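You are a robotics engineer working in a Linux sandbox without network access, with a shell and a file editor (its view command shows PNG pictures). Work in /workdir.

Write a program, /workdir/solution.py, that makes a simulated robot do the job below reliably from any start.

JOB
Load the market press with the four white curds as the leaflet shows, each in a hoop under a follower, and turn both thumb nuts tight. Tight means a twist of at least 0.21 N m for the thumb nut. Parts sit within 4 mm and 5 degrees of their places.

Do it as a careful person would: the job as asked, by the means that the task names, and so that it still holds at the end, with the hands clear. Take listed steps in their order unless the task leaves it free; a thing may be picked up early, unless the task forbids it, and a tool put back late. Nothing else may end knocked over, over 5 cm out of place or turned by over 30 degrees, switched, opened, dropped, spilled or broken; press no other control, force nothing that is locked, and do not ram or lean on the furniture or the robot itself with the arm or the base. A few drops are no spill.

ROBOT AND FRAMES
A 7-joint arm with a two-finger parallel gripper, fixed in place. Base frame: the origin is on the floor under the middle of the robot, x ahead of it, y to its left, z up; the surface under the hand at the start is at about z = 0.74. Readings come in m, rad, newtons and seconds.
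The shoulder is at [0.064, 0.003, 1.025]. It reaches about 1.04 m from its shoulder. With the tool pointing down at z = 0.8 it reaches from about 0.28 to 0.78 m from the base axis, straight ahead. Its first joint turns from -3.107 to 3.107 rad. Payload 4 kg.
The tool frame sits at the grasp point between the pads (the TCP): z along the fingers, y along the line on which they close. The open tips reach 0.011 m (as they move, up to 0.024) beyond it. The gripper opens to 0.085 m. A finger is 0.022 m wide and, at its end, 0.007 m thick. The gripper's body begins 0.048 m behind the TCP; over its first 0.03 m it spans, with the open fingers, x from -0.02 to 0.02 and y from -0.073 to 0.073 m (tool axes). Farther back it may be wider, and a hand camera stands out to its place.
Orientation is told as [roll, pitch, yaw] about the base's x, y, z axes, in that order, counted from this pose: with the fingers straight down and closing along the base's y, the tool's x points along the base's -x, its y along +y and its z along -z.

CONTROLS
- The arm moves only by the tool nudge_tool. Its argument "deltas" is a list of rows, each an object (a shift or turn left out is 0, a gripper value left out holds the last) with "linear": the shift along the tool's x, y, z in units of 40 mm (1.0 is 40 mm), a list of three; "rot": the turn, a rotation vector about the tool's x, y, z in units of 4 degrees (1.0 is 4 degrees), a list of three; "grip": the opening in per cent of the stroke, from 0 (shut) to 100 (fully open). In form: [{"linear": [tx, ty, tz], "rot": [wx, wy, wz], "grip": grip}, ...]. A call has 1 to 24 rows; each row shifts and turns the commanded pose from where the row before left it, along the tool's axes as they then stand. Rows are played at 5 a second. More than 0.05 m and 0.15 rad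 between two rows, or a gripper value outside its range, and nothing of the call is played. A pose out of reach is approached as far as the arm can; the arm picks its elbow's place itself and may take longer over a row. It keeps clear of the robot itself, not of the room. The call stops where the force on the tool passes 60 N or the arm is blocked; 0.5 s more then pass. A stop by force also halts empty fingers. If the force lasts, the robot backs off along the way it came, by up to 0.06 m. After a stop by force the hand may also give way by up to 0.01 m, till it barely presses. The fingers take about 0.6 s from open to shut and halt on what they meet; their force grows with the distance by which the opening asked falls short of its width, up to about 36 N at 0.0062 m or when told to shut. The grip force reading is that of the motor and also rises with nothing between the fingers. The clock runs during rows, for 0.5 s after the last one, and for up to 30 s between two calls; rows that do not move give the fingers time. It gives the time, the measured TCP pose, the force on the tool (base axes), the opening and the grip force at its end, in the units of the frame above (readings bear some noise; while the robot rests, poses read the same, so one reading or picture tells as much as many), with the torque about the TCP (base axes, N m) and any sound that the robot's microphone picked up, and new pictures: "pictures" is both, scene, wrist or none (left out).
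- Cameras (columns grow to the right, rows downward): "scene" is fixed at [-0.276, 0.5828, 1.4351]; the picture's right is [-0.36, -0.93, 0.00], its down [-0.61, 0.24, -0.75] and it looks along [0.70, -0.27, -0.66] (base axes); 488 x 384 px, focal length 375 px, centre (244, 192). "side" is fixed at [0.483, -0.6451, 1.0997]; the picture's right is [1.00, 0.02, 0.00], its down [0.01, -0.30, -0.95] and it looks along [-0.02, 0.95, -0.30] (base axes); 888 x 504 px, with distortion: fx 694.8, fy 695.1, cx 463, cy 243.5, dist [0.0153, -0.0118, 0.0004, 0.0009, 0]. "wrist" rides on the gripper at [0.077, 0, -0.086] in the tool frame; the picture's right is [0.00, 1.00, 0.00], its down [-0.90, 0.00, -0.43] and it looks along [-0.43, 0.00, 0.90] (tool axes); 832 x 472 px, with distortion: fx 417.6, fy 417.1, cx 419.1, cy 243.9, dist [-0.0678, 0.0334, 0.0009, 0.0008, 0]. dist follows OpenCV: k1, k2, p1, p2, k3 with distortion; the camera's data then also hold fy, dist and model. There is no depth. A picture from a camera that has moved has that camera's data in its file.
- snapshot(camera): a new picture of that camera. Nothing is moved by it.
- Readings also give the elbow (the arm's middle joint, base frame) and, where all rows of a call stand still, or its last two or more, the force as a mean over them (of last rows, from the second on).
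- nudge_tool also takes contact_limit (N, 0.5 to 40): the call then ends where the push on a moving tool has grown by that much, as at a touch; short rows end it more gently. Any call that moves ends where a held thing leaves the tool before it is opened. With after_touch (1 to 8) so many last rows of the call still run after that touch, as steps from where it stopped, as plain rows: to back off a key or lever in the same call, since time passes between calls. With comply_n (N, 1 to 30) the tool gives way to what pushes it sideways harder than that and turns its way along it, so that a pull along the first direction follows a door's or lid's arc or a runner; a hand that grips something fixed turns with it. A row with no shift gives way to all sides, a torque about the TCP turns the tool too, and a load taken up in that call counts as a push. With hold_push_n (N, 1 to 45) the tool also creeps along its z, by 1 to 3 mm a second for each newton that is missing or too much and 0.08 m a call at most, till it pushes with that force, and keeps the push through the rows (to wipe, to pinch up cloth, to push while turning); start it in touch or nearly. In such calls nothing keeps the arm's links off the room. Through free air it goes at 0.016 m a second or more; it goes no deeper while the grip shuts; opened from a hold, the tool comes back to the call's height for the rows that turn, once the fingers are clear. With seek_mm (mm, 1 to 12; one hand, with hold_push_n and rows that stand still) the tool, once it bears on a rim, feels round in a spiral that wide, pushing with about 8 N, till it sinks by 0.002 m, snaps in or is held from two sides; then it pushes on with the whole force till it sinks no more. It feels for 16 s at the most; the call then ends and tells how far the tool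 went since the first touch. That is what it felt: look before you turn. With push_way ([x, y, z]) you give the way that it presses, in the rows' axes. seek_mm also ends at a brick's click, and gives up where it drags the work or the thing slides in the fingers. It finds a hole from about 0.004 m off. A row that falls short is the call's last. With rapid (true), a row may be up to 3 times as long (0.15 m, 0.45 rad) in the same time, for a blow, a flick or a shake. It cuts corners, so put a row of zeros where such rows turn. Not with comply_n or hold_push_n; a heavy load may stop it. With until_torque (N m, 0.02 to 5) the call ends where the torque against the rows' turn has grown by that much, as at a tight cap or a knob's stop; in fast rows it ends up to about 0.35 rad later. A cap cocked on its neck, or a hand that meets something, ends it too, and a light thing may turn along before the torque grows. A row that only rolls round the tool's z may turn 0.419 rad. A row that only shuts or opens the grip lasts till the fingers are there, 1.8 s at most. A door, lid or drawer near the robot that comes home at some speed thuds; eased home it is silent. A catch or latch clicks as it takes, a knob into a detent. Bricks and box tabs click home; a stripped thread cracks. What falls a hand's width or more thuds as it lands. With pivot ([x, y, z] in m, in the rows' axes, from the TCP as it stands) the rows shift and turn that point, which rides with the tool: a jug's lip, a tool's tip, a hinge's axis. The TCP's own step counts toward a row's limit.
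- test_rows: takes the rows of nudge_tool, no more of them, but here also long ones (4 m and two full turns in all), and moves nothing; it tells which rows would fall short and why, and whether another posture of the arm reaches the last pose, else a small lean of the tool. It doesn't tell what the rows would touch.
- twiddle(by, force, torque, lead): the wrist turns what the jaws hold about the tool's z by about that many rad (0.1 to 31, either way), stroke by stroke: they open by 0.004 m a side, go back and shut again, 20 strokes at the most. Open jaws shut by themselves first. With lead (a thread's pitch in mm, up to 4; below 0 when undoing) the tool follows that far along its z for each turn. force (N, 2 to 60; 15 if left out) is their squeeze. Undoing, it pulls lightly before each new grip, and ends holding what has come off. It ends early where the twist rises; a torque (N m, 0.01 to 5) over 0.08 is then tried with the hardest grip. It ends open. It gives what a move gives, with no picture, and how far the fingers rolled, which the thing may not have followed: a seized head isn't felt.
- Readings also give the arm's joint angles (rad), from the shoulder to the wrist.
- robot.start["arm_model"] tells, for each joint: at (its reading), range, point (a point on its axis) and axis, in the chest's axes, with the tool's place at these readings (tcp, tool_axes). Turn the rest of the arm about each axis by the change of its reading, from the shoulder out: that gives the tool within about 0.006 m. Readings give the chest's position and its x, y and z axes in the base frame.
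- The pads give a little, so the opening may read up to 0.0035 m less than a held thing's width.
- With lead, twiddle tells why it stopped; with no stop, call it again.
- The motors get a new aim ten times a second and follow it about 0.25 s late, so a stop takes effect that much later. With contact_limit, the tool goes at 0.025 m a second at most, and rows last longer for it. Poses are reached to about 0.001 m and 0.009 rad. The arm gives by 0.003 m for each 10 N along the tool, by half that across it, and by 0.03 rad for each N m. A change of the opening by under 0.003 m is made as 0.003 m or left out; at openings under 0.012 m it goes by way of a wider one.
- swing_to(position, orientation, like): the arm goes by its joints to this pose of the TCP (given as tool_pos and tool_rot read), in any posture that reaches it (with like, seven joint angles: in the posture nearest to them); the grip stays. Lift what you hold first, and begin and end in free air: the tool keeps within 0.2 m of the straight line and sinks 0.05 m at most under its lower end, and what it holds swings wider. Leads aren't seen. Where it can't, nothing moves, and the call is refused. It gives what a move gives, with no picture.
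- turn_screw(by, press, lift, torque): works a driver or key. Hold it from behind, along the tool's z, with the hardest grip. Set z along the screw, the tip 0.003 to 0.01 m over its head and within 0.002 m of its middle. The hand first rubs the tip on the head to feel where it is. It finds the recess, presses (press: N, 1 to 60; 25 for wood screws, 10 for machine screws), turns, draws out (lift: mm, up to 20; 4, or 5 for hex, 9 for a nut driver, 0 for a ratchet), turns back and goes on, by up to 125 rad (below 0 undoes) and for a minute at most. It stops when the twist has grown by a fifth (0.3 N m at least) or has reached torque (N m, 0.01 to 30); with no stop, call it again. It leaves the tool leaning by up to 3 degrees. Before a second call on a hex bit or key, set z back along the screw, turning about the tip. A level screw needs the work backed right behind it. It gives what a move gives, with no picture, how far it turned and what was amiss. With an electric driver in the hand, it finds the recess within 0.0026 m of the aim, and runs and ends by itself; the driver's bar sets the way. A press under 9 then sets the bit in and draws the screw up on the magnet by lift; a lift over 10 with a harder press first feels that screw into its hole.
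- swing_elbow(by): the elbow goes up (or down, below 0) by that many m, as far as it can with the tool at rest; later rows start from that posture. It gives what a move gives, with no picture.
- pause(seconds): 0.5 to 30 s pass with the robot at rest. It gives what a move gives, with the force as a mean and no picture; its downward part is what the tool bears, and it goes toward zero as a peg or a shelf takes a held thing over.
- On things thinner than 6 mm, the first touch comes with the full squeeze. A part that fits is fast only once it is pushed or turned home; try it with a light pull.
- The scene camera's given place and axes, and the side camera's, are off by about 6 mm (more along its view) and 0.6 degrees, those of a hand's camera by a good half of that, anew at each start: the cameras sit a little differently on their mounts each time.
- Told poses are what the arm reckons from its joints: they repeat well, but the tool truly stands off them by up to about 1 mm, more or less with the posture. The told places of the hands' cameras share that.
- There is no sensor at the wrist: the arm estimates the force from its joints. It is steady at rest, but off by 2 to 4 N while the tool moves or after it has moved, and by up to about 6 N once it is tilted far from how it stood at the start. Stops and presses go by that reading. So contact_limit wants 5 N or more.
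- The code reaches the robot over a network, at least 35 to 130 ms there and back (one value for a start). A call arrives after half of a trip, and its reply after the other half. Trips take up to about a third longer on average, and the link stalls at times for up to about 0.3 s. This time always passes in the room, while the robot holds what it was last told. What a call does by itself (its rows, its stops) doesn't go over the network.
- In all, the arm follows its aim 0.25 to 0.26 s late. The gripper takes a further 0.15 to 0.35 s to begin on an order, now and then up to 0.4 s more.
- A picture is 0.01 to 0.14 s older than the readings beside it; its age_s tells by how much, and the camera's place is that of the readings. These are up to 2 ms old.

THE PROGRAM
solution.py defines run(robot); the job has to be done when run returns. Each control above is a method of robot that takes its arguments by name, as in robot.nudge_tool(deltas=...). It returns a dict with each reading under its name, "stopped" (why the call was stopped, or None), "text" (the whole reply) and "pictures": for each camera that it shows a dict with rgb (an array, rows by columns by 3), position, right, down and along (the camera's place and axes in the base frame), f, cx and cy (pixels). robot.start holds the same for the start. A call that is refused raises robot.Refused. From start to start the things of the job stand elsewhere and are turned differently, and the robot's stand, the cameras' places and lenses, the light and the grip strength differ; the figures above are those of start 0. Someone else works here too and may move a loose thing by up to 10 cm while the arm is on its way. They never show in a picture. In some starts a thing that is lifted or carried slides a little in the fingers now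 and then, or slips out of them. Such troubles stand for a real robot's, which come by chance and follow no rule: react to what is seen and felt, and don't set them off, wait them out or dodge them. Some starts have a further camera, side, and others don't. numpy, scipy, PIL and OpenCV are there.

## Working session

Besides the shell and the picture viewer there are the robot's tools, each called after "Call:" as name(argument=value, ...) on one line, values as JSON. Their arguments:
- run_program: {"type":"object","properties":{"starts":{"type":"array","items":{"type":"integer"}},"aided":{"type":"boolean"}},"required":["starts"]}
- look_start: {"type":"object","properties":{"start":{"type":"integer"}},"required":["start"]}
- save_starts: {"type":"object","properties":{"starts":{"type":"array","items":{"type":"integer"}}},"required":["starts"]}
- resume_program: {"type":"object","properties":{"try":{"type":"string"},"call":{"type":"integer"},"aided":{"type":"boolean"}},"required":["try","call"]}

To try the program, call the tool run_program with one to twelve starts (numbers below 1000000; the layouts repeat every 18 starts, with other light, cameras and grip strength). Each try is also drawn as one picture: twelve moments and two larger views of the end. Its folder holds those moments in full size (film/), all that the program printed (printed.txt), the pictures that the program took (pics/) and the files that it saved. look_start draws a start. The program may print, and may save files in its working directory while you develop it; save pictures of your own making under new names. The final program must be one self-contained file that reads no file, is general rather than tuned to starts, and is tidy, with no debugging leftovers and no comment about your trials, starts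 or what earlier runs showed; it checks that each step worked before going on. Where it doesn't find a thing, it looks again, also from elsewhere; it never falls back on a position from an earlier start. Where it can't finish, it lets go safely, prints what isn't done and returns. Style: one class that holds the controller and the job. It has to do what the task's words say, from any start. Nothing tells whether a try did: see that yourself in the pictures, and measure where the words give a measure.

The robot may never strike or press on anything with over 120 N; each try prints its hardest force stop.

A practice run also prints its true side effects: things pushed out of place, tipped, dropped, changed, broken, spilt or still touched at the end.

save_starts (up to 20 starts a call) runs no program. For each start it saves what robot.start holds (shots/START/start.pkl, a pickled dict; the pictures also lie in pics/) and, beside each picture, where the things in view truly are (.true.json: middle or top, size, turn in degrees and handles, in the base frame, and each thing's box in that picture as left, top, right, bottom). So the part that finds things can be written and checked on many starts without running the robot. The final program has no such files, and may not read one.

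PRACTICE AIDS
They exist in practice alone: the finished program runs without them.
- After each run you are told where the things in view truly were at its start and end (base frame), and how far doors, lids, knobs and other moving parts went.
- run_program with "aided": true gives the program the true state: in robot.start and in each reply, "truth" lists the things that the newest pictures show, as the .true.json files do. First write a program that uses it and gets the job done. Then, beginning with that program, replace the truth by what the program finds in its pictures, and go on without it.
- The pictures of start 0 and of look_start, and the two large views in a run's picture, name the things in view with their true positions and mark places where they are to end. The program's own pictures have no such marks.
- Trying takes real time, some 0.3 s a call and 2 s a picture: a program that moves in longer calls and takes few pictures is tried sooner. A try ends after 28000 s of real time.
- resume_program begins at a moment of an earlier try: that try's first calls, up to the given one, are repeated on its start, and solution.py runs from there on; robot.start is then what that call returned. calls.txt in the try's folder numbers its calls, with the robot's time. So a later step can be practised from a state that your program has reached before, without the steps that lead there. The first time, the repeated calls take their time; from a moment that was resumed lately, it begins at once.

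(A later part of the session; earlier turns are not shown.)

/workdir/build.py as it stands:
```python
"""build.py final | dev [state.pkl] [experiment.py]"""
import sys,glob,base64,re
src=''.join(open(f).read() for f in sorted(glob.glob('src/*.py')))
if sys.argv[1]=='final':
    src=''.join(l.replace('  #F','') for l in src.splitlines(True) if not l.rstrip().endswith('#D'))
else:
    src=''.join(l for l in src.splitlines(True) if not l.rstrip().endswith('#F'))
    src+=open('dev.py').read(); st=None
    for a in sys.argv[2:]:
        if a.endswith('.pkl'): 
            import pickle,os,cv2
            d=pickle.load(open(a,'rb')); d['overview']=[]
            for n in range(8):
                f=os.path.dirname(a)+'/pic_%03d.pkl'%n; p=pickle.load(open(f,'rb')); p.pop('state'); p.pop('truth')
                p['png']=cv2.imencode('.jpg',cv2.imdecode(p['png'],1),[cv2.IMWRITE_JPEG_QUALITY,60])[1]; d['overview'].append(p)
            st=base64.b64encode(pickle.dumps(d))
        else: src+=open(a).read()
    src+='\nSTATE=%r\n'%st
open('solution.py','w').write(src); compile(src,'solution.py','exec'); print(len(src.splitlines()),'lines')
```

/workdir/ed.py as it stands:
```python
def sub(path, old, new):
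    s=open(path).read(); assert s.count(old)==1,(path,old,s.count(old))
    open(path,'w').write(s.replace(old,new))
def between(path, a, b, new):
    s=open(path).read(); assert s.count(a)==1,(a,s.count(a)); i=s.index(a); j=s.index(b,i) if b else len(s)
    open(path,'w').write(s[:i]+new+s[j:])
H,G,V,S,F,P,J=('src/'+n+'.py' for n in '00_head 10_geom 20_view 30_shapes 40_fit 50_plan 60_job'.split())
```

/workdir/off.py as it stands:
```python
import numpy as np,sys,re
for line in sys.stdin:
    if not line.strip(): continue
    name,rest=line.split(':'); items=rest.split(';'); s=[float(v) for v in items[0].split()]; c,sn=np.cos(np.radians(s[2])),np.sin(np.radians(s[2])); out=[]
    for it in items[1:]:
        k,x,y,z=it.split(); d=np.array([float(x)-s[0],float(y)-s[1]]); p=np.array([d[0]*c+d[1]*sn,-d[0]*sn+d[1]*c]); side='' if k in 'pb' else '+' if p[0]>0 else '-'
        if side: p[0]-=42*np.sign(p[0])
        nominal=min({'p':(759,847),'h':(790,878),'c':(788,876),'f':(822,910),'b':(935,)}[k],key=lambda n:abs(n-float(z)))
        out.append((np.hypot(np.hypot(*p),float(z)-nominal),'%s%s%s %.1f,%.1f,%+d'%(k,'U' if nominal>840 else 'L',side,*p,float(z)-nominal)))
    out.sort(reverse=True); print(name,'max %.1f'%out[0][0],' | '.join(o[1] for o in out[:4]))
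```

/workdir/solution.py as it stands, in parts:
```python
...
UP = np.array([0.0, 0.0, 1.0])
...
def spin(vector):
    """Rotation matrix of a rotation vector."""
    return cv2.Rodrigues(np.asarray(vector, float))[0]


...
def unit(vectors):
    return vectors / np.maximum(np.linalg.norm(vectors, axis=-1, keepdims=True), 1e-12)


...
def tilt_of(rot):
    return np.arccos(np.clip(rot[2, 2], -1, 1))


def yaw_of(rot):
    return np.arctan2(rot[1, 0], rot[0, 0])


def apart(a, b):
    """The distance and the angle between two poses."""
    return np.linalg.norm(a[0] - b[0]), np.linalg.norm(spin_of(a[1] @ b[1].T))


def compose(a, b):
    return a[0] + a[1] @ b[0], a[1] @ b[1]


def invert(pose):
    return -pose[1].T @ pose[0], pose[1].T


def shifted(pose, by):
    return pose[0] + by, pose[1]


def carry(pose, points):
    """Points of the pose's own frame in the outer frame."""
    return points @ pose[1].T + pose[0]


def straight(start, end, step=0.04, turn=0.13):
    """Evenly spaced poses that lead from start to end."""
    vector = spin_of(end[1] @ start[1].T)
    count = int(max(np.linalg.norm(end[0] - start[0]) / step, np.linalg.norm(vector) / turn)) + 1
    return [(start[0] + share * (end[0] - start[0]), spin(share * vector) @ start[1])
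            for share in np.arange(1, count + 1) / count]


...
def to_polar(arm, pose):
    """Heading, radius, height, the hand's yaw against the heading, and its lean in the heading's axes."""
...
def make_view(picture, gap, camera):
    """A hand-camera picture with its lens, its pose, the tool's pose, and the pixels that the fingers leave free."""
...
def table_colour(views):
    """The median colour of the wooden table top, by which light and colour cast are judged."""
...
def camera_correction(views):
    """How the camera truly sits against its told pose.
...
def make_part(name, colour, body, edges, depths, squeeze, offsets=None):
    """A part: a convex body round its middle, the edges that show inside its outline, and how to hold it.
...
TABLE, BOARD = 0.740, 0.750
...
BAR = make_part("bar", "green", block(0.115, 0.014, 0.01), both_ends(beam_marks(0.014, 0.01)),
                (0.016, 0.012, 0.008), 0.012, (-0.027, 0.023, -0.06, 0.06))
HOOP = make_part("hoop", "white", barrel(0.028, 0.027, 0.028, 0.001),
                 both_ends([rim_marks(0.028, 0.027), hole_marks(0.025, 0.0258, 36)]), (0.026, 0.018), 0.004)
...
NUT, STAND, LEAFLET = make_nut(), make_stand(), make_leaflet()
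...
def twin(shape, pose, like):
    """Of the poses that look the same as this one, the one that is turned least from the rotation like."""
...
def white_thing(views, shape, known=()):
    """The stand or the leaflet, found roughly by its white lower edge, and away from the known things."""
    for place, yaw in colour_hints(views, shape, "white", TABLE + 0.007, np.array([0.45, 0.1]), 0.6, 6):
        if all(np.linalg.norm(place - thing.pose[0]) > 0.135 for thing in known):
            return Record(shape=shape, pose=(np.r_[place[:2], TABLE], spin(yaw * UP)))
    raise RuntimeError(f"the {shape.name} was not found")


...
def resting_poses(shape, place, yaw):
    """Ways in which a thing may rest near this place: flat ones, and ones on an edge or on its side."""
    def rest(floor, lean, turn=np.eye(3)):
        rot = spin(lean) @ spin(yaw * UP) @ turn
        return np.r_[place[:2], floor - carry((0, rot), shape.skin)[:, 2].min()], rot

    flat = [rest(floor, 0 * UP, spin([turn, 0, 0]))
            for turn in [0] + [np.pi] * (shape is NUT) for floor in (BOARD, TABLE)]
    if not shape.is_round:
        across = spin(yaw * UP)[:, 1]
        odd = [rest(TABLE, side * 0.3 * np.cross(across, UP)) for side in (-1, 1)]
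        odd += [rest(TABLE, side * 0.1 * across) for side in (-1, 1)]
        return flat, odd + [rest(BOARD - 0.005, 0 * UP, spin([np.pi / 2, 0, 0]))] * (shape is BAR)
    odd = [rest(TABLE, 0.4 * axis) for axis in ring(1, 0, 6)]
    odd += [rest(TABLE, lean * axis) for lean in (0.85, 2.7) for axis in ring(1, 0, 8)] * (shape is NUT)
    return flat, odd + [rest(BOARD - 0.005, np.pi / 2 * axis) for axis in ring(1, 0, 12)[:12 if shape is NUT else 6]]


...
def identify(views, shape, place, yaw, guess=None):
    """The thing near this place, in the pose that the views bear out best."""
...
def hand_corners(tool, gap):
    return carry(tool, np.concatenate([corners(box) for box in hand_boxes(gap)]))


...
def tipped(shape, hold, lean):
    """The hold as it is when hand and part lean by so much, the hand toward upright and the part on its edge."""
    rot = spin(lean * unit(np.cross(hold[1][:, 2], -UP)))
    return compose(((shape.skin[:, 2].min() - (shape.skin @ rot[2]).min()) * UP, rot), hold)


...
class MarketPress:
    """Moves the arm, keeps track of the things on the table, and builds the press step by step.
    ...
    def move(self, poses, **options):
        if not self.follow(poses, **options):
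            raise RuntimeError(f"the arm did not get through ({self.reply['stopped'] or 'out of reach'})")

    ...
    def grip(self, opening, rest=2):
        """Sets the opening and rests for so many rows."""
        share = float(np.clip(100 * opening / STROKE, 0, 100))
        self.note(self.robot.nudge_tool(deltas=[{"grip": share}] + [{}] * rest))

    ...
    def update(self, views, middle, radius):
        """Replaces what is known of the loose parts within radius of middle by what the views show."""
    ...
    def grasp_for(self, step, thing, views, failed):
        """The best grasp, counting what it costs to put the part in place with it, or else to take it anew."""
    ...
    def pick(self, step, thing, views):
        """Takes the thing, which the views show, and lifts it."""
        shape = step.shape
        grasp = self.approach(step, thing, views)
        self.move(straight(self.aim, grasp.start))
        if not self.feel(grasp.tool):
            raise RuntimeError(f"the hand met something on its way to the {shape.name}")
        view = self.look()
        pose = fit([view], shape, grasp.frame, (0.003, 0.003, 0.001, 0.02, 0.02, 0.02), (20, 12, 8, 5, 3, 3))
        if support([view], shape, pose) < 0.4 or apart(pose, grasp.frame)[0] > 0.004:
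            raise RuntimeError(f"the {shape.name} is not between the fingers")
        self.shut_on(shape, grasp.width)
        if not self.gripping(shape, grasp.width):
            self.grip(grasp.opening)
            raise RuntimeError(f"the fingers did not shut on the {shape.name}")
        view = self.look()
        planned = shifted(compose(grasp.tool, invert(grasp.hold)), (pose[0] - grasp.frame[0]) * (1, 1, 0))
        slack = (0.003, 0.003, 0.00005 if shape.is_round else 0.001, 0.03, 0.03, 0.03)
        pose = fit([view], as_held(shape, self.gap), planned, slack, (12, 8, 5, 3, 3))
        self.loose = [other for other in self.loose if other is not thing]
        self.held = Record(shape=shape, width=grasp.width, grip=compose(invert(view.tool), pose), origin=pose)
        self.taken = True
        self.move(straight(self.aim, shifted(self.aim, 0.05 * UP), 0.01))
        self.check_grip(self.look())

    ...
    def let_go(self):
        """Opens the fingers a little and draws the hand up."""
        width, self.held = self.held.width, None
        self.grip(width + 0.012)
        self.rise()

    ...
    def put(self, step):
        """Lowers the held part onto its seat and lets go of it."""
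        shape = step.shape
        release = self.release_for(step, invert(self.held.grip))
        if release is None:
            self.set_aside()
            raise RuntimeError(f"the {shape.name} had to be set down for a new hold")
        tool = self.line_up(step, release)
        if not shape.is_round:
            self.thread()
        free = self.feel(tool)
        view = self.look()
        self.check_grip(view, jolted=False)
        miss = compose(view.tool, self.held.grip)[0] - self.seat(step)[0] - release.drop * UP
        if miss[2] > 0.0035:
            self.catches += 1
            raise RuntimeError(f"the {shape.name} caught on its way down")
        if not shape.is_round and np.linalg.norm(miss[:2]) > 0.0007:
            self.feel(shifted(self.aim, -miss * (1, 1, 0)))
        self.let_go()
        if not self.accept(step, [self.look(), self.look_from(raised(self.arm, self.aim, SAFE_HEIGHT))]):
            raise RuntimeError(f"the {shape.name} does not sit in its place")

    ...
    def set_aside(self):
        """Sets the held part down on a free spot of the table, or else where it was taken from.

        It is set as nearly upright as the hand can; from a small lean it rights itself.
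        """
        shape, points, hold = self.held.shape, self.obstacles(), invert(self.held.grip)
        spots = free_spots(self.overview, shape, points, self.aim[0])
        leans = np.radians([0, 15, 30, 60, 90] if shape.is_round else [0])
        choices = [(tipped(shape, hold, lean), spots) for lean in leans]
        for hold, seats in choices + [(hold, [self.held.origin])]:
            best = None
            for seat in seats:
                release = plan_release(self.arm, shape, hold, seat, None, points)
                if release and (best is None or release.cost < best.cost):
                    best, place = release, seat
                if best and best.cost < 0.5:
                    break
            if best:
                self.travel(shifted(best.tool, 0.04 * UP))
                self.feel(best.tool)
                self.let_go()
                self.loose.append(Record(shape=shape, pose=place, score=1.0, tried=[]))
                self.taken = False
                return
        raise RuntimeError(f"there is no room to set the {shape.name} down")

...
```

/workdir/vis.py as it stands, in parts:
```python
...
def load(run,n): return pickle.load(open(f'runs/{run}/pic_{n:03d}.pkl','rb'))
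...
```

```bash
cd /workdir; for r in 031 032; do for d in runs/${r}_start*; do echo "$d $(stat -c %y $d/pics/000_wrist.png | cut -c12-19) $(stat -c %y $d/printed.txt | cut -c12-19) $(stat -c %y $d/film.png | cut -c12-19) $(wc -l < $d/calls.txt)"; done; done; nproc
cp -r src src_032; cat > p33.py <<'EOF'
from ed import *
sub(S, '''HOOP = make_part("hoop"''', '''ON_EDGE = spin([np.pi / 2, 0, 0])
BAR_ON_EDGE = make_part("bar", "green", BAR.pieces[0] @ ON_EDGE, [BAR.marks @ ON_EDGE], (0.011, 0.008), 0.012,
                        BAR.offsets)
HOOP = make_part("hoop"''')
sub(F, "0 * UP, spin([np.pi / 2, 0, 0]))] * (shape is BAR)", "0 * UP, ON_EDGE)] * (shape is BAR)")
sub(P, '''    """The hold as it is when hand and part lean by so much, the hand toward upright and the part on its edge."""
    rot = spin(lean * unit(np.cross(hold[1][:, 2], -UP)))
''', '''    """The hold as it is when hand and part lean by so much.

    A round part leans so that the hand comes toward upright, and a long one about its length.
    """
    rot = spin(lean * unit(np.cross(hold[1][:, 2], -UP)) if shape.is_round else [lean, 0, 0])
''')
sub(J, '''        """Takes the thing, which the views show, and lifts it."""
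        shape = step.shape
''', '''        """Takes the thing, which the views show, and lifts it."""
        if thing.shape is BAR and abs(thing.pose[1][2, 1]) > 0.9:
            thing.shape, thing.pose = BAR_ON_EDGE, (thing.pose[0], thing.pose[1] @ ON_EDGE)
        shape = thing.shape
''')
sub(J, '''        """Opens the fingers a little and draws the hand up."""
        width, self.held = self.held.width, None
        self.grip(width + 0.012)
''', '''        """Opens the fingers a little and draws the hand up; from under a leaning bar it is first drawn back."""
        held, self.held = self.held, None
        self.grip(held.width + 0.012)
        if held.shape is BAR_ON_EDGE:
            self.move(straight(self.aim, shifted(self.aim, -0.02 * self.aim[1][:, 2]), 0.005))
''')
sub(J, '''        if release is None:
            self.set_aside()''', '''        if release is None or self.held.shape is not shape:
            self.set_aside()''')
sub(J, '''        It is set as nearly upright as the hand can; from a small lean it rights itself.
''', '''        It is set as nearly upright as the hand can; from a small lean it rights itself. A bar that stood on its
        edge is set leaning so far that it comes to lie flat.
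''')
sub(J, "if shape.is_round else [0])", "if shape.is_round else [45 if shape is BAR_ON_EDGE else 0])")
EOF
python3 p33.py; python3 build.py final; python3 chk.py
cat > t_edge.py <<'EOF'
import glob,json,pickle,cv2,numpy as np,solution as s
from solution import *
np.set_printoptions(suppress=True,precision=3)
run='runs/032_start116/pics/'
def shot(n):
    p=json.load(open(run+'%03d_wrist.json'%n)); p['rgb']=cv2.imread(run+'%03d_wrist.png'%n)[...,::-1].copy(); return p
ns=sorted(int(f.split('/')[-1].split('_')[0]) for f in glob.glob(run+'*_wrist.png'))[1:]
class R: start=pickle.load(open(sorted(glob.glob('shots/*/start.pkl'))[0],'rb')); Refused=KeyError
j=MarketPress(R); V=lambda k,g=0.085:[make_view(shot(n),g,j.camera) for n in k]
j.camera.table=table_colour(V(ns[:4])); j.camera.correction=camera_correction(V(ns[4:8])); j.camera.margin=7; j.overview=V(ns[:8])
j.stand=Record(shape=STAND,pose=(np.array([.454,.308,TABLE]),spin(np.radians(43)*UP))); j.leaflet=white_thing(j.overview,LEAFLET,[j.stand])
j.built=[Record(shape=t.shape,pose=compose(j.stand.pose,(t.place,np.eye(3)))) for t in j.steps[:14]]; step=j.steps[14]
for pair in ((999,1002),(1006,1009)):
    views=V(pair,0.016); j.loose=[]; j.update(views,np.array([.409,.435,.754]),0.15)
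    print([(t.shape.name,t.pose[0],t.pose[1][2],round(t.score,2)) for t in j.loose])
bar=[t for t in j.loose if t.shape is BAR][0]
bar.shape,bar.pose=BAR_ON_EDGE,(bar.pose[0],bar.pose[1]@ON_EDGE)
seen=identify(views,bar.shape,bar.pose[0],yaw_of(bar.pose[1]),bar.pose); print('seen',apart(twin(bar.shape,seen.pose,bar.pose[1]),bar.pose),seen.score)
g=j.grasp_for(step,bar,views,[]); print('grasp',g and (g.cost,g.room,g.opening,g.hold[0],to_polar(j.arm,g.tool)))
if g:
    j.loose=[t for t in j.loose if t is not bar]; j.held=Record(shape=BAR_ON_EDGE,width=g.width,grip=invert(g.hold),origin=g.frame); j.aim=g.tool; grip=j.held.grip
    j.travel=lambda p:None; j.let_go=lambda:None
    def feel(tool): print('set',to_polar(j.arm,tool),'lean',np.degrees(tilt_of(tool[1]@grip[1])),'bar low',carry(compose(tool,grip),BAR_ON_EDGE.skin)[:,2].min(),'hand low',hand_corners(tool,0.032)[:,2].min())
    j.feel=feel; j.set_aside()
EOF
timeout 200 python3 t_edge.py
```

```text
runs/031_start102 00:00:00 18:56:36 00:00:00 1660
runs/031_start103 00:00:00 18:42:11 00:00:00 1310
runs/031_start104 00:00:00 18:51:55 00:00:00 1517
runs/031_start105 00:00:00 18:36:41 00:00:00 1311
runs/031_start106 00:00:00 18:31:13 00:00:00 1161
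runs/031_start107 00:00:00 18:47:15 00:00:00 1453
runs/031_start108 00:00:00 19:08:16 00:00:00 1669
runs/031_start109 00:00:00 18:44:40 00:00:00 1356
runs/031_start110 00:00:00 18:55:04 00:00:00 1583
runs/031_start111 00:00:00 18:46:33 00:00:00 1327
runs/031_start112 00:00:00 18:41:37 00:00:00 1245
runs/031_start113 00:00:00 18:46:52 00:00:00 1489
runs/032_start114 00:00:00 20:20:41 00:00:00 1096
runs/032_start115 00:00:00 20:15:16 00:00:00 1063
runs/032_start116 00:00:00 20:02:11 00:00:00 996
runs/032_start117 00:00:00 20:15:38 00:00:00 1060
runs/032_start118 00:00:00 20:22:16 00:00:00 1140
runs/032_start119 00:00:00 20:20:05 00:00:00 1126
runs/032_start120 00:00:00 20:32:15 00:00:00 1327
2
1664 lines
undefined set()
unused defs ['__init__']
unknown self. set()
long lines []
[('bar', array([0.412, 0.432, 0.756]), array([-0.001,  0.972,  0.234]), np.float64(0.67)), ('curd', array([0.503, 0.543, 0.767]), array([-0.717, -0.696, -0.017]), np.float64(0.55))]
[('bar', array([0.412, 0.432, 0.756]), array([-0.001,  0.973,  0.23 ]), np.float64(0.66)), ('curd', array([0.503, 0.542, 0.767]), array([-0.72 , -0.693, -0.016]), np.float64(0.56))]
seen (np.float64(0.003734672242202773), np.float64(0.23175983269353642)) 0.5720105371947887
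grasp (np.float64(0.1631403367875315), np.float64(0.034463420497768876), np.float64(0.044), array([-0.027,  0.   ,  0.028]), array([ 0.91 ,  0.582,  0.783,  0.235, -0.226, -0.053]))
set [ 0.379  0.533  0.777 -2.735  0.721  0.31 ] lean 45.0 bar low 0.7406999999999999 hand low 0.7433990310997318
```

Call:
run_program(starts=[121,122,123,124,125,126,127,128,129])

```text
start 121: the program ran to its end; ended at 1690 s after 1152 calls; force stops 0; side effects: none; picture: runs/033_start121/film.png
truly, at the start (base frame, m): press stand middle [0.439, 0.391, 0.85], turned 158.0 degrees; drain plank middle [0.613, 0.108, 0.76], turned 45.0 degrees; cheese hoop middle [0.149, 0.702, 0.777], turned -44.0 degrees; white curd middle [0.418, 0.134, 0.765], turned -30.0 degrees; wooden follower middle [0.283, 0.599, 0.765], turned -153.0 degrees; cheese hoop middle [0.09, 0.64, 0.777], turned -44.0 degrees; white curd middle [0.528, 0.138, 0.769], turned 86.0 degrees; wooden follower middle [0.226, 0.546, 0.765], turned 45.0 degrees; drain plank middle [0.675, 0.047, 0.76], turned 45.0 degrees; cheese hoop middle [0.213, 0.642, 0.777], turned -44.0 degrees; white curd middle [0.728, 0.228, 0.765], turned -177.0 degrees; wooden follower middle [0.144, 0.459, 0.765], turned 129.0 degrees; cheese hoop middle [0.154, 0.579, 0.777], turned -44.0 degrees; white curd middle [0.648, 0.302, 0.766], turned -169.0 degrees; wooden follower middle [0.094, 0.517, 0.765], turned -44.0 degrees; pressing bar middle [0.044, 0.465, 0.76], turned -44.0 degrees
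truly, at the end (base frame, m): press stand middle [0.439, 0.391, 0.85], turned 158.0 degrees; drain plank middle [0.439, 0.391, 0.847], turned -22.0 degrees; cheese hoop middle [0.399, 0.407, 0.878], turned -25.0 degrees; white curd middle [0.399, 0.407, 0.788], turned 35.0 degrees; wooden follower middle [0.477, 0.374, 0.91], turned 165.0 degrees; cheese hoop middle [0.477, 0.375, 0.79], turned -27.0 degrees; white curd middle [0.478, 0.375, 0.788], turned -178.0 degrees; wooden follower middle [0.477, 0.376, 0.822], turned 112.0 degrees; drain plank middle [0.439, 0.39, 0.759], turned -23.0 degrees; cheese hoop middle [0.478, 0.374, 0.878], turned -127.0 degrees; white curd middle [0.397, 0.407, 0.876], turned -99.0 degrees; wooden follower middle [0.4, 0.408, 0.822], turned 88.0 degrees; cheese hoop middle [0.4, 0.407, 0.79], turned -116.0 degrees; white curd middle [0.477, 0.374, 0.876], turned -160.0 degrees; wooden follower middle [0.4, 0.407, 0.909], turned -96.0 degrees; pressing bar middle [0.438, 0.391, 0.934], turned 158.0 degrees
Trying again: the follower is not between the fingers.
Trying again: the bar caught on the tip of a rod.
Trying again: the thumb nut caught on its way down.
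The press is loaded, and both thumb nuts withstand a twist of about 0.31 N m.

start 122: the program ran to its end; ended at 2421 s after 1421 calls; force stops 0; side effects: none; picture: runs/033_start122/film.png
truly, at the start (base frame, m): press stand middle [0.413, 0.021, 0.85], turned 58.0 degrees; drain plank middle [0.461, -0.293, 0.76], turned 0.0 degrees; cheese hoop middle [0.588, 0.466, 0.774], turned -62.0 degrees; white curd middle [0.344, -0.196, 0.769], turned -90.0 degrees; wooden follower middle [0.597, 0.21, 0.762], turned 159.0 degrees; cheese hoop middle [0.494, 0.424, 0.777], turned -151.0 degrees; white curd middle [0.297, -0.266, 0.765], turned 119.0 degrees; wooden follower middle [0.486, 0.261, 0.765], turned -57.0 degrees; drain plank middle [0.398, -0.397, 0.76], turned -15.0 degrees; cheese hoop middle [0.585, 0.353, 0.777], turned 13.0 degrees; white curd middle [0.485, -0.218, 0.769], turned 7.0 degrees; wooden follower middle [0.398, 0.228, 0.765], turned -73.0 degrees; cheese hoop middle [0.471, 0.344, 0.777], turned -88.0 degrees; white curd middle [0.558, -0.216, 0.769], turned -111.0 degrees; wooden follower middle [0.385, 0.34, 0.765], turned -88.0 degrees; pressing bar middle [0.313, 0.337, 0.76], turned -88.0 degrees
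truly, at the end (base frame, m): press stand middle [0.413, 0.021, 0.85], turned 58.0 degrees; drain plank middle [0.413, 0.021, 0.847], turned 58.0 degrees; cheese hoop middle [0.434, 0.056, 0.878], turned -57.0 degrees; white curd middle [0.392, -0.014, 0.788], turned -40.0 degrees; wooden follower middle [0.598, 0.21, 0.762], turned 159.0 degrees; cheese hoop middle [0.436, 0.057, 0.79], turned 87.0 degrees; white curd middle [0.365, 0.039, 0.775], turned -113.0 degrees; wooden follower middle [0.392, -0.015, 0.822], turned -69.0 degrees; drain plank middle [0.413, 0.021, 0.759], turned 58.0 degrees; cheese hoop middle [0.391, -0.015, 0.878], turned 3.0 degrees; white curd middle [0.437, 0.058, 0.788], turned 54.0 degrees; wooden follower middle [0.398, 0.228, 0.765], turned -73.0 degrees; cheese hoop middle [0.391, -0.014, 0.79], turned -112.0 degrees; white curd middle [0.391, -0.018, 0.911], turned -35.0 degrees; wooden follower middle [0.436, 0.057, 0.822], turned -130.0 degrees; pressing bar middle [0.313, 0.337, 0.76], turned -88.0 degrees
Trying again: the curd slipped out of the fingers.
Trying again: the curd does not sit in its place.
Trying again: the curd slipped in the fingers.
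Trying again: the curd does not sit in its place.
Trying again: the curd slipped out of the fingers.
Trying again: the curd slipped in the fingers.
Trying again: the curd slipped out of the fingers.
Trying again: the curd does not sit in its place.
Trying again: no curd was found.
Trying again: no curd was found.
Trying again: no curd was found.
Trying again: no curd was found.
Trying again: no curd was found.
Trying again: no curd was found.
Trying again: no curd was found.
Trying again: no curd was found.
Trying again: no curd was found.
Trying again: no curd was found.
Stopped: no curd was found. Not done: put in a curd, put in a curd, put in a follower, put in a follower, put in a bar, put in a thumb nut, put in a thumb nut, tighten the thumb nuts.

start 123: the program ran to its end; ended at 1596 s after 1115 calls; force stops 0; side effects: none; picture: runs/033_start123/film.png
truly, at the start (base frame, m): press stand middle [0.413, 0.289, 0.85], turned 150.0 degrees; drain plank middle [0.684, 0.108, 0.76], turned 45.0 degrees; cheese hoop middle [0.257, 0.705, 0.777], turned -54.0 degrees; white curd middle [0.488, 0.072, 0.765], turned 55.0 degrees; wooden follower middle [0.367, 0.563, 0.765], turned -46.0 degrees; cheese hoop middle [0.183, 0.63, 0.777], turned -46.0 degrees; white curd middle [0.602, 0.158, 0.769], turned 36.0 degrees; wooden follower middle [0.324, 0.494, 0.765], turned -107.0 degrees; drain plank middle [0.795, 0.089, 0.76], turned 50.0 degrees; cheese hoop middle [0.32, 0.636, 0.777], turned 5.0 degrees; white curd middle [0.652, 0.215, 0.769], turned 39.0 degrees; wooden follower middle [0.237, 0.454, 0.765], turned -25.0 degrees; cheese hoop middle [0.244, 0.567, 0.777], turned -46.0 degrees; white curd middle [0.684,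 0.323, 0.766], turned -20.0 degrees; wooden follower middle [0.182, 0.507, 0.765], turned -46.0 degrees; pressing bar middle [0.13, 0.457, 0.76], turned -46.0 degrees
truly, at the end (base frame, m): press stand middle [0.413, 0.289, 0.85], turned 150.0 degrees; drain plank middle [0.413, 0.289, 0.759], turned -30.0 degrees; cheese hoop middle [0.377, 0.311, 0.877], turned -25.0 degrees; white curd middle [0.448, 0.268, 0.876], turned 32.0 degrees; wooden follower middle [0.45, 0.269, 0.822], turned -107.0 degrees; cheese hoop middle [0.449, 0.268, 0.79], turned -16.0 degrees; white curd middle [0.377, 0.311, 0.788], turned 136.0 degrees; wooden follower middle [0.377, 0.312, 0.822], turned -66.0 degrees; drain plank middle [0.414, 0.29, 0.847], turned -29.0 degrees; cheese hoop middle [0.449, 0.269, 0.878], turned -76.0 degrees; white curd middle [0.448, 0.269, 0.788], turned 28.0 degrees; wooden follower middle [0.377, 0.31, 0.909], turned -65.0 degrees; cheese hoop middle [0.377, 0.311, 0.79], turned -94.0 degrees; white curd middle [0.378, 0.312, 0.875], turned 87.0 degrees; wooden follower middle [0.45, 0.269, 0.909], turned -118.0 degrees; pressing bar middle [0.412, 0.288, 0.934], turned 150.0 degrees
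Trying again: the follower is not between the fingers.
Trying again: the curd slipped in the fingers.
Trying again: the curd slipped out of the fingers.
The press is loaded, and both thumb nuts withstand a twist of about 0.33 N m.

start 124: the program ran to its end; ended at 2522 s after 1438 calls; force stops 0; side effects: qp curd0 on the floor; picture: runs/033_start124/film.png
truly, at the start (base frame, m): press stand middle [0.367, -0.066, 0.85], turned 113.0 degrees; drain plank middle [0.392, -0.412, 0.76], turned 175.0 degrees; cheese hoop middle [0.546, 0.382, 0.772], turned 151.0 degrees; white curd middle [0.223, -0.279, 0.763], turned -96.0 degrees; wooden follower middle [0.547, 0.12, 0.765], turned 123.0 degrees; cheese hoop middle [0.424, 0.325, 0.777], turned -87.0 degrees; white curd middle [0.359, -0.271, 0.769], turned 152.0 degrees; wooden follower middle [0.434, 0.147, 0.765], turned -90.0 degrees; drain plank middle [0.41, -0.494, 0.76], turned 0.0 degrees; cheese hoop middle [0.547, 0.243, 0.777], turned -120.0 degrees; white curd middle [0.449, -0.31, 0.769], turned -90.0 degrees; wooden follower middle [0.348, 0.147, 0.765], turned -90.0 degrees; cheese hoop middle [0.434, 0.235, 0.777], turned -90.0 degrees; white curd middle [0.572, -0.282, 0.766], turned 128.0 degrees; wooden follower middle [0.348, 0.235, 0.765], turned -90.0 degrees; pressing bar middle [0.276, 0.235, 0.76], turned -90.0 degrees
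truly, at the end (base frame, m): press stand middle [0.367, -0.066, 0.85], turned 113.0 degrees; drain plank middle [0.366, -0.066, 0.759], turned -67.0 degrees; cheese hoop middle [0.351, -0.028, 0.878], turned 43.0 degrees; white curd middle [0.234, -0.225, 0.019], turned -17.0 degrees; wooden follower middle [0.381, -0.104, 0.822], turned 104.0 degrees; cheese hoop middle [0.382, -0.104, 0.79], turned -57.0 degrees; white curd middle [0.349, -0.029, 0.788], turned 165.0 degrees; wooden follower middle [0.434, 0.147, 0.765], turned -90.0 degrees; drain plank middle [0.367, -0.066, 0.847], turned -68.0 degrees; cheese hoop middle [0.349, -0.027, 0.79], turned -163.0 degrees; white curd middle [0.382, -0.104, 0.788], turned -77.0 degrees; wooden follower middle [0.348, 0.147, 0.765], turned -90.0 degrees; cheese hoop middle [0.383, -0.105, 0.878], turned -158.0 degrees; white curd middle [0.383, -0.105, 0.876], turned 138.0 degrees; wooden follower middle [0.349, -0.027, 0.822], turned -152.0 degrees; pressing bar middle [0.276, 0.235, 0.76], turned -90.0 degrees
Trying again: the curd slipped out of the fingers.
Trying again: the plank is not between the fingers.
Trying again: the curd slipped out of the fingers.
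Trying again: the curd slipped in the fingers.
Trying again: the curd slipped out of the fingers.
Trying again: the curd slipped in the fingers.
Trying again: the curd slipped out of the fingers.
Trying again: no curd was found.
Trying again: no curd was found.
Trying again: no curd was found.
Trying again: no curd was found.
Trying again: no curd was found.
Trying again: no curd was found.
Trying again: no curd was found.
Trying again: no curd was found.
Trying again: no curd was found.
Trying again: no curd was found.
Trying again: no curd was found.
Trying again: no curd was found.
Trying again: no curd was found.
Stopped: no curd was found. Not done: put in a curd, put in a follower, put in a follower, put in a bar, put in a thumb nut, put in a thumb nut, tighten the thumb nuts.

start 125: the program ran to its end; ended at 1440 s after 1090 calls; force stops 0; side effects: none; picture: runs/033_start125/film.png
truly, at the start (base frame, m): press stand middle [0.468, 0.406, 0.85], turned -92.0 degrees; drain plank middle [0.689, 0.191, 0.76], turned 45.0 degrees; cheese hoop middle [0.256, 0.822, 0.777], turned -84.0 degrees; white curd middle [0.587, 0.251, 0.769], turned 43.0 degrees; wooden follower middle [0.366, 0.662, 0.765], turned -54.0 degrees; cheese hoop middle [0.191, 0.736, 0.777], turned -42.0 degrees; white curd middle [0.568, 0.082, 0.765], turned -126.0 degrees; wooden follower middle [0.321, 0.617, 0.765], turned -42.0 degrees; drain plank middle [0.777, 0.12, 0.76], turned -119.0 degrees; cheese hoop middle [0.314, 0.74, 0.777], turned -42.0 degrees; white curd middle [0.649, 0.287, 0.769], turned -45.0 degrees; wooden follower middle [0.263, 0.554, 0.765], turned -42.0 degrees; cheese hoop middle [0.256, 0.677, 0.777], turned -42.0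 degrees; white curd middle [0.51, 0.174, 0.769], turned 88.0 degrees; wooden follower middle [0.198, 0.613, 0.765], turned -42.0 degrees; pressing bar middle [0.149, 0.56, 0.76], turned -42.0 degrees
truly, at the end (base frame, m): press stand middle [0.468, 0.406, 0.85], turned -92.0 degrees; drain plank middle [0.469, 0.408, 0.759], turned 88.0 degrees; cheese hoop middle [0.466, 0.365, 0.878], turned -179.0 degrees; white curd middle [0.47, 0.45, 0.788], turned 70.0 degrees; wooden follower middle [0.469, 0.45, 0.91], turned -66.0 degrees; cheese hoop middle [0.47, 0.449, 0.878], turned -73.0 degrees; white curd middle [0.469, 0.45, 0.876], turned -129.0 degrees; wooden follower middle [0.47, 0.45, 0.822], turned -64.0 degrees; drain plank middle [0.468, 0.407, 0.847], turned -92.0 degrees; cheese hoop middle [0.47, 0.45, 0.79], turned 15.0 degrees; white curd middle [0.465, 0.364, 0.876], turned -28.0 degrees; wooden follower middle [0.468, 0.367, 0.822], turned -74.0 degrees; cheese hoop middle [0.467, 0.366, 0.79], turned -176.0 degrees; white curd middle [0.466, 0.367, 0.788], turned 107.0 degrees; wooden follower middle [0.466, 0.365, 0.91], turned -94.0 degrees; pressing bar middle [0.468, 0.406, 0.935], turned -92.0 degrees
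Trying again: the hoop is not where it was.
Trying again: the curd slipped in the fingers.
The press is loaded, and both thumb nuts withstand a twist of about 0.32 N m.

start 126: the program ran to its end; ended at 1463 s after 1066 calls; force stops 0; side effects: none; picture: runs/033_start126/film.png
truly, at the start (base frame, m): press stand middle [0.432, 0.246, 0.85], turned 142.0 degrees; drain plank middle [0.684, 0.037, 0.76], turned 45.0 degrees; cheese hoop middle [0.245, 0.637, 0.777], turned -50.0 degrees; white curd middle [0.546, -0.007, 0.769], turned -132.0 degrees; wooden follower middle [0.37, 0.47, 0.765], turned 17.0 degrees; cheese hoop middle [0.169, 0.567, 0.777], turned -47.0 degrees; white curd middle [0.52, 0.055, 0.769], turned 143.0 degrees; wooden follower middle [0.289, 0.439, 0.765], turned -47.0 degrees; drain plank middle [0.745, -0.024, 0.76], turned 45.0 degrees; cheese hoop middle [0.347, 0.583, 0.774], turned 95.0 degrees; white curd middle [0.628, 0.097, 0.769], turned -101.0 degrees; wooden follower middle [0.242, 0.369, 0.765], turned -133.0 degrees; cheese hoop middle [0.214, 0.501, 0.777], turned -121.0 degrees; white curd middle [0.645, 0.217, 0.765], turned -20.0 degrees; wooden follower middle [0.166, 0.444, 0.765], turned -47.0 degrees; pressing bar middle [0.113, 0.395, 0.76], turned -47.0 degrees
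truly, at the end (base frame, m): press stand middle [0.432, 0.246, 0.85], turned 142.0 degrees; drain plank middle [0.433, 0.247, 0.847], turned -38.0 degrees; cheese hoop middle [0.466, 0.221, 0.878], turned -137.0 degrees; white curd middle [0.401, 0.273, 0.788], turned -99.0 degrees; wooden follower middle [0.401, 0.273, 0.822], turned -41.0 degrees; cheese hoop middle [0.466, 0.221, 0.79], turned -24.0 degrees; white curd middle [0.466, 0.221, 0.876], turned 154.0 degrees; wooden follower middle [0.466, 0.221, 0.822], turned -105.0 degrees; drain plank middle [0.433, 0.246, 0.759], turned -39.0 degrees; cheese hoop middle [0.4, 0.272, 0.878], turned 124.0 degrees; white curd middle [0.466, 0.22, 0.788], turned -109.0 degrees; wooden follower middle [0.399, 0.272, 0.91], turned -170.0 degrees; cheese hoop middle [0.401, 0.273, 0.79], turned -179.0 degrees; white curd middle [0.399, 0.271, 0.876], turned 46.0 degrees; wooden follower middle [0.466, 0.221, 0.91], turned -116.0 degrees; pressing bar middle [0.431, 0.246, 0.935], turned 142.0 degrees
The press is loaded, and both thumb nuts withstand a twist of about 0.35 N m.

start 127: the program ran to its end; ended at 1573 s after 1097 calls; force stops 0; side effects: none; picture: runs/033_start127/film.png
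truly, at the start (base frame, m): press stand middle [0.43, 0.305, 0.85], turned -130.0 degrees; drain plank middle [0.67, 0.041, 0.76], turned 37.0 degrees; cheese hoop middle [0.22, 0.674, 0.773], turned -82.0 degrees; white curd middle [0.617, -0.082, 0.769], turned 36.0 degrees; wooden follower middle [0.396, 0.54, 0.765], turned 89.0 degrees; cheese hoop middle [0.19, 0.549, 0.777], turned -38.0 degrees; white curd middle [0.58, 0.095, 0.769], turned -53.0 degrees; wooden follower middle [0.328, 0.44, 0.765], turned -38.0 degrees; drain plank middle [0.789, 0.026, 0.76], turned -138.0 degrees; cheese hoop middle [0.335, 0.589, 0.777], turned -132.0 degrees; white curd middle [0.642, 0.142, 0.769], turned -53.0 degrees; wooden follower middle [0.281, 0.356, 0.765], turned 65.0 degrees; cheese hoop middle [0.088, 0.513, 0.773], turned -144.0 degrees; white curd middle [0.508, 0.073, 0.769], turned 146.0 degrees; wooden follower middle [0.206, 0.427, 0.765], turned -38.0 degrees; pressing bar middle [0.161, 0.371, 0.76], turned -38.0 degrees
truly, at the end (base frame, m): press stand middle [0.43, 0.305, 0.85], turned -130.0 degrees; drain plank middle [0.431, 0.304, 0.759], turned 50.0 degrees; cheese hoop middle [0.402, 0.274, 0.878], turned -2.0 degrees; white curd middle [0.401, 0.273, 0.876], turned 87.0 degrees; wooden follower middle [0.456, 0.339, 0.91], turned 69.0 degrees; cheese hoop middle [0.404, 0.273, 0.79], turned -116.0 degrees; white curd middle [0.459, 0.335, 0.788], turned 28.0 degrees; wooden follower middle [0.401, 0.273, 0.91], turned -59.0 degrees; drain plank middle [0.429, 0.305, 0.847], turned -130.0 degrees; cheese hoop middle [0.458, 0.337, 0.79], turned 50.0 degrees; white curd middle [0.456, 0.339, 0.876], turned -23.0 degrees; wooden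 follower middle [0.458, 0.337, 0.822], turned 16.0 degrees; cheese hoop middle [0.456, 0.338, 0.878], turned 116.0 degrees; white curd middle [0.403, 0.273, 0.788], turned 146.0 degrees; wooden follower middle [0.405, 0.273, 0.822], turned -98.0 degrees; pressing bar middle [0.43, 0.307, 0.935], turned -130.0 degrees
The press is loaded, and both thumb nuts withstand a twist of about 0.32 N m.

start 128: the program ran to its end; ended at 1593 s after 1123 calls; force stops 0; side effects: none; picture: runs/033_start128/film.png
truly, at the start (base frame, m): press stand middle [0.493, -0.011, 0.85], turned -26.0 degrees; drain plank middle [0.443, -0.339, 0.76], turned 1.0 degrees; cheese hoop middle [0.581, 0.386, 0.777], turned 117.0 degrees; white curd middle [0.324, -0.245, 0.769], turned -89.0 degrees; wooden follower middle [0.607, 0.165, 0.762], turned -83.0 degrees; cheese hoop middle [0.488, 0.354, 0.777], turned -96.0 degrees; white curd middle [0.402, -0.243, 0.769], turned -89.0 degrees; wooden follower middle [0.525, 0.167, 0.765], turned -79.0 degrees; drain plank middle [0.446, -0.426, 0.76], turned 1.0 degrees; cheese hoop middle [0.565, 0.258, 0.777], turned -96.0 degrees; white curd middle [0.474, -0.265, 0.769], turned -49.0 degrees; wooden follower middle [0.386, 0.187, 0.765], turned -96.0 degrees; cheese hoop middle [0.48, 0.267, 0.777], turned -96.0 degrees; white curd middle [0.587, -0.22, 0.769], turned -33.0 degrees; wooden follower middle [0.378, 0.262, 0.765], turned 100.0 degrees; pressing bar middle [0.322, 0.282, 0.76], turned -96.0 degrees
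truly, at the end (base frame, m): press stand middle [0.493, -0.011, 0.85], turned -26.0 degrees; drain plank middle [0.493, -0.011, 0.759], turned -26.0 degrees; cheese hoop middle [0.455, 0.007, 0.877], turned 79.0 degrees; white curd middle [0.455, 0.007, 0.875], turned -47.0 degrees; wooden follower middle [0.455, 0.007, 0.909], turned -69.0 degrees; cheese hoop middle [0.531, -0.03, 0.79], turned -22.0 degrees; white curd middle [0.531, -0.029, 0.875], turned -56.0 degrees; wooden follower middle [0.53, -0.03, 0.821], turned -86.0 degrees; drain plank middle [0.493, -0.011, 0.846], turned -25.0 degrees; cheese hoop middle [0.456, 0.007, 0.79], turned -102.0 degrees; white curd middle [0.53, -0.031, 0.788], turned -5.0 degrees; wooden follower middle [0.53, -0.028, 0.909], turned -119.0 degrees; cheese hoop middle [0.53, -0.028, 0.877], turned -126.0 degrees; white curd middle [0.456, 0.008, 0.788], turned 3.0 degrees; wooden follower middle [0.456, 0.007, 0.821], turned 94.0 degrees; pressing bar middle [0.493, -0.013, 0.934], turned 154.0 degrees
Trying again: the follower is not between the fingers.
Trying again: the thumb nut had to be set down for a new hold.
The press is loaded, and both thumb nuts withstand a twist of about 0.33 N m.

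start 129: the program ran to its end; ended at 1600 s after 1105 calls; force stops 0; side effects: none; picture: runs/033_start129/film.png
truly, at the start (base frame, m): press stand middle [0.461, -0.074, 0.85], turned -61.0 degrees; drain plank middle [0.544, -0.401, 0.76], turned -176.0 degrees; cheese hoop middle [0.519, 0.349, 0.777], turned -147.0 degrees; white curd middle [0.313, -0.277, 0.769], turned -26.0 degrees; wooden follower middle [0.57, 0.127, 0.762], turned 40.0 degrees; cheese hoop middle [0.434, 0.323, 0.777], turned -90.0 degrees; white curd middle [0.297, -0.401, 0.769], turned 143.0 degrees; wooden follower middle [0.255, 0.376, 0.761], turned -169.0 degrees; drain plank middle [0.426, -0.483, 0.76], turned 5.0 degrees; cheese hoop middle [0.572, 0.242, 0.774], turned 78.0 degrees; white curd middle [0.402, -0.306, 0.769], turned 8.0 degrees; wooden follower middle [0.367, 0.139, 0.765], turned 156.0 degrees; cheese hoop middle [0.434, 0.235, 0.777], turned -90.0 degrees; white curd middle [0.573, -0.304, 0.766], turned -27.0 degrees; wooden follower middle [0.348, 0.235, 0.765], turned -90.0 degrees; pressing bar middle [0.251, 0.174, 0.758], turned 100.0 degrees
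truly, at the end (base frame, m): press stand middle [0.461, -0.074, 0.85], turned -61.0 degrees; drain plank middle [0.461, -0.073, 0.759], turned -61.0 degrees; cheese hoop middle [0.441, -0.037, 0.79], turned 161.0 degrees; white curd middle [0.442, -0.036, 0.788], turned 5.0 degrees; wooden follower middle [0.441, -0.037, 0.909], turned -3.0 degrees; cheese hoop middle [0.482, -0.11, 0.79], turned -60.0 degrees; white curd middle [0.441, -0.037, 0.875], turned -163.0 degrees; wooden follower middle [0.483, -0.11, 0.822], turned 59.0 degrees; drain plank middle [0.462, -0.074, 0.847], turned -60.0 degrees; cheese hoop middle [0.441, -0.037, 0.877], turned 54.0 degrees; white curd middle [0.481, -0.11, 0.788], turned 29.0 degrees; wooden follower middle [0.481, -0.108, 0.91], turned 133.0 degrees; cheese hoop middle [0.482, -0.109, 0.878], turned -146.0 degrees; white curd middle [0.481, -0.107, 0.876], turned -35.0 degrees; wooden follower middle [0.441, -0.037, 0.822], turned -150.0 degrees; pressing bar middle [0.46, -0.074, 0.934], turned -60.0 degrees
Trying again: the curd is not between the fingers.
The press is loaded, and both thumb nuts withstand a twist of about 0.25 N m.
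```

```bash
cd /workdir; cmp solution.py runs/033_start121/solution.py && echo same; grep -c "#D\|#F\|open(" solution.py; python3 off.py <<'EOF'
121:439 391 158;p 439 391 847;h 399 407 878;c 399 407 788;f 477 374 910;h 477 375 790;c 478 375 788;f 477 376 822;p 439 390 759;h 478 374 878;c 397 407 876;f 400 408 822;h 400 407 790;c 477 374 876;f 400 407 909;b 438 391 934
123:413 289 150;p 413 289 759;h 377 311 877;c 448 268 876;f 450 269 822;h 449 268 790;c 377 311 788;f 377 312 822;p 414 290 847;h 449 269 878;c 448 269 788;f 377 310 909;h 377 311 790;c 378 312 875;f 450 269 909;b 412 288 934
125:468 406 -92;p 469 408 759;h 466 365 878;c 470 450 788;f 469 450 910;h 470 449 878;c 469 450 876;f 470 450 822;p 468 407 847;h 470 450 790;c 465 364 876;f 468 367 822;h 467 366 790;c 466 367 788;f 466 365 910;b 468 406 935
126:432 246 142;p 433 247 847;h 466 221 878;c 401 273 788;f 401 273 822;h 466 221 790;c 466 221 876;f 466 221 822;p 433 246 759;h 400 272 878;c 466 220 788;f 399 272 910;h 401 273 790;c 399 271 876;f 466 221 910;b 431 246 935
127:430 305 -130;p 431 304 759;h 402 274 878;c 401 273 876;f 456 339 910;h 404 273 790;c 459 335 788;f 401 273 910;p 429 305 847;h 458 337 790;c 456 339 876;f 458 337 822;h 456 338 878;c 403 273 788;f 405 273 822;b 430 307 935
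128:493 -11 -26;p 493 -11 759;h 455 7 877;c 455 7 875;f 455 7 909;h 531 -30 790;c 531 -29 875;f 530 -30 821;p 493 -11 846;h 456 7 790;c 530 -31 788;f 530 -28 909;h 530 -28 877;c 456 8 788;f 456 7 821;b 493 -13 934
129:461 -74 -61;p 461 -73 759;h 441 -37 790;c 442 -36 788;f 441 -37 909;h 482 -110 790;c 441 -37 875;f 483 -110 822;p 462 -74 847;h 441 -37 877;c 481 -110 788;f 481 -108 910;h 482 -109 878;c 481 -107 876;f 441 -37 822;b 460 -74 934
EOF
```

```text
same
0
121 max 3.1 cU+ 2.9,0.9,+0 | fU- 0.4,1.5,+0 | cU- 0.4,1.5,+0 | bU 0.9,0.4,-1
123 max 2.6 cU+ -0.2,-2.4,-1 | fL+ 0.7,-1.9,+0 | bU 0.4,1.4,-1 | cL- 1.7,-0.2,+0
125 max 3.3 fL+ -3.0,1.4,+0 | cL+ -3.0,-0.6,+0 | pL -2.0,0.9,+0 | hL- -2.0,0.5,+0
126 max 2.4 hL+ -0.9,-2.2,+0 | fL+ -0.9,-2.2,+0 | cL+ -0.9,-2.2,+0 | pU -0.2,-1.4,+0
127 max 3.0 cL- 0.4,2.9,+0 | fU- -0.8,-1.9,+0 | cU- -0.8,-1.9,+0 | fU+ 1.2,-1.6,+0
128 max 2.2 bU 0.9,-1.8,-1 | hU+ -1.3,0.9,-1 | fU+ -1.3,0.9,-1 | cL+ 0.0,-1.8,+0
129 max 3.8 cU+ -3.4,1.5,+0 | fU+ -2.6,1.0,+0 | cL- -0.4,1.8,+0 | hU+ -1.2,1.4,+0
```

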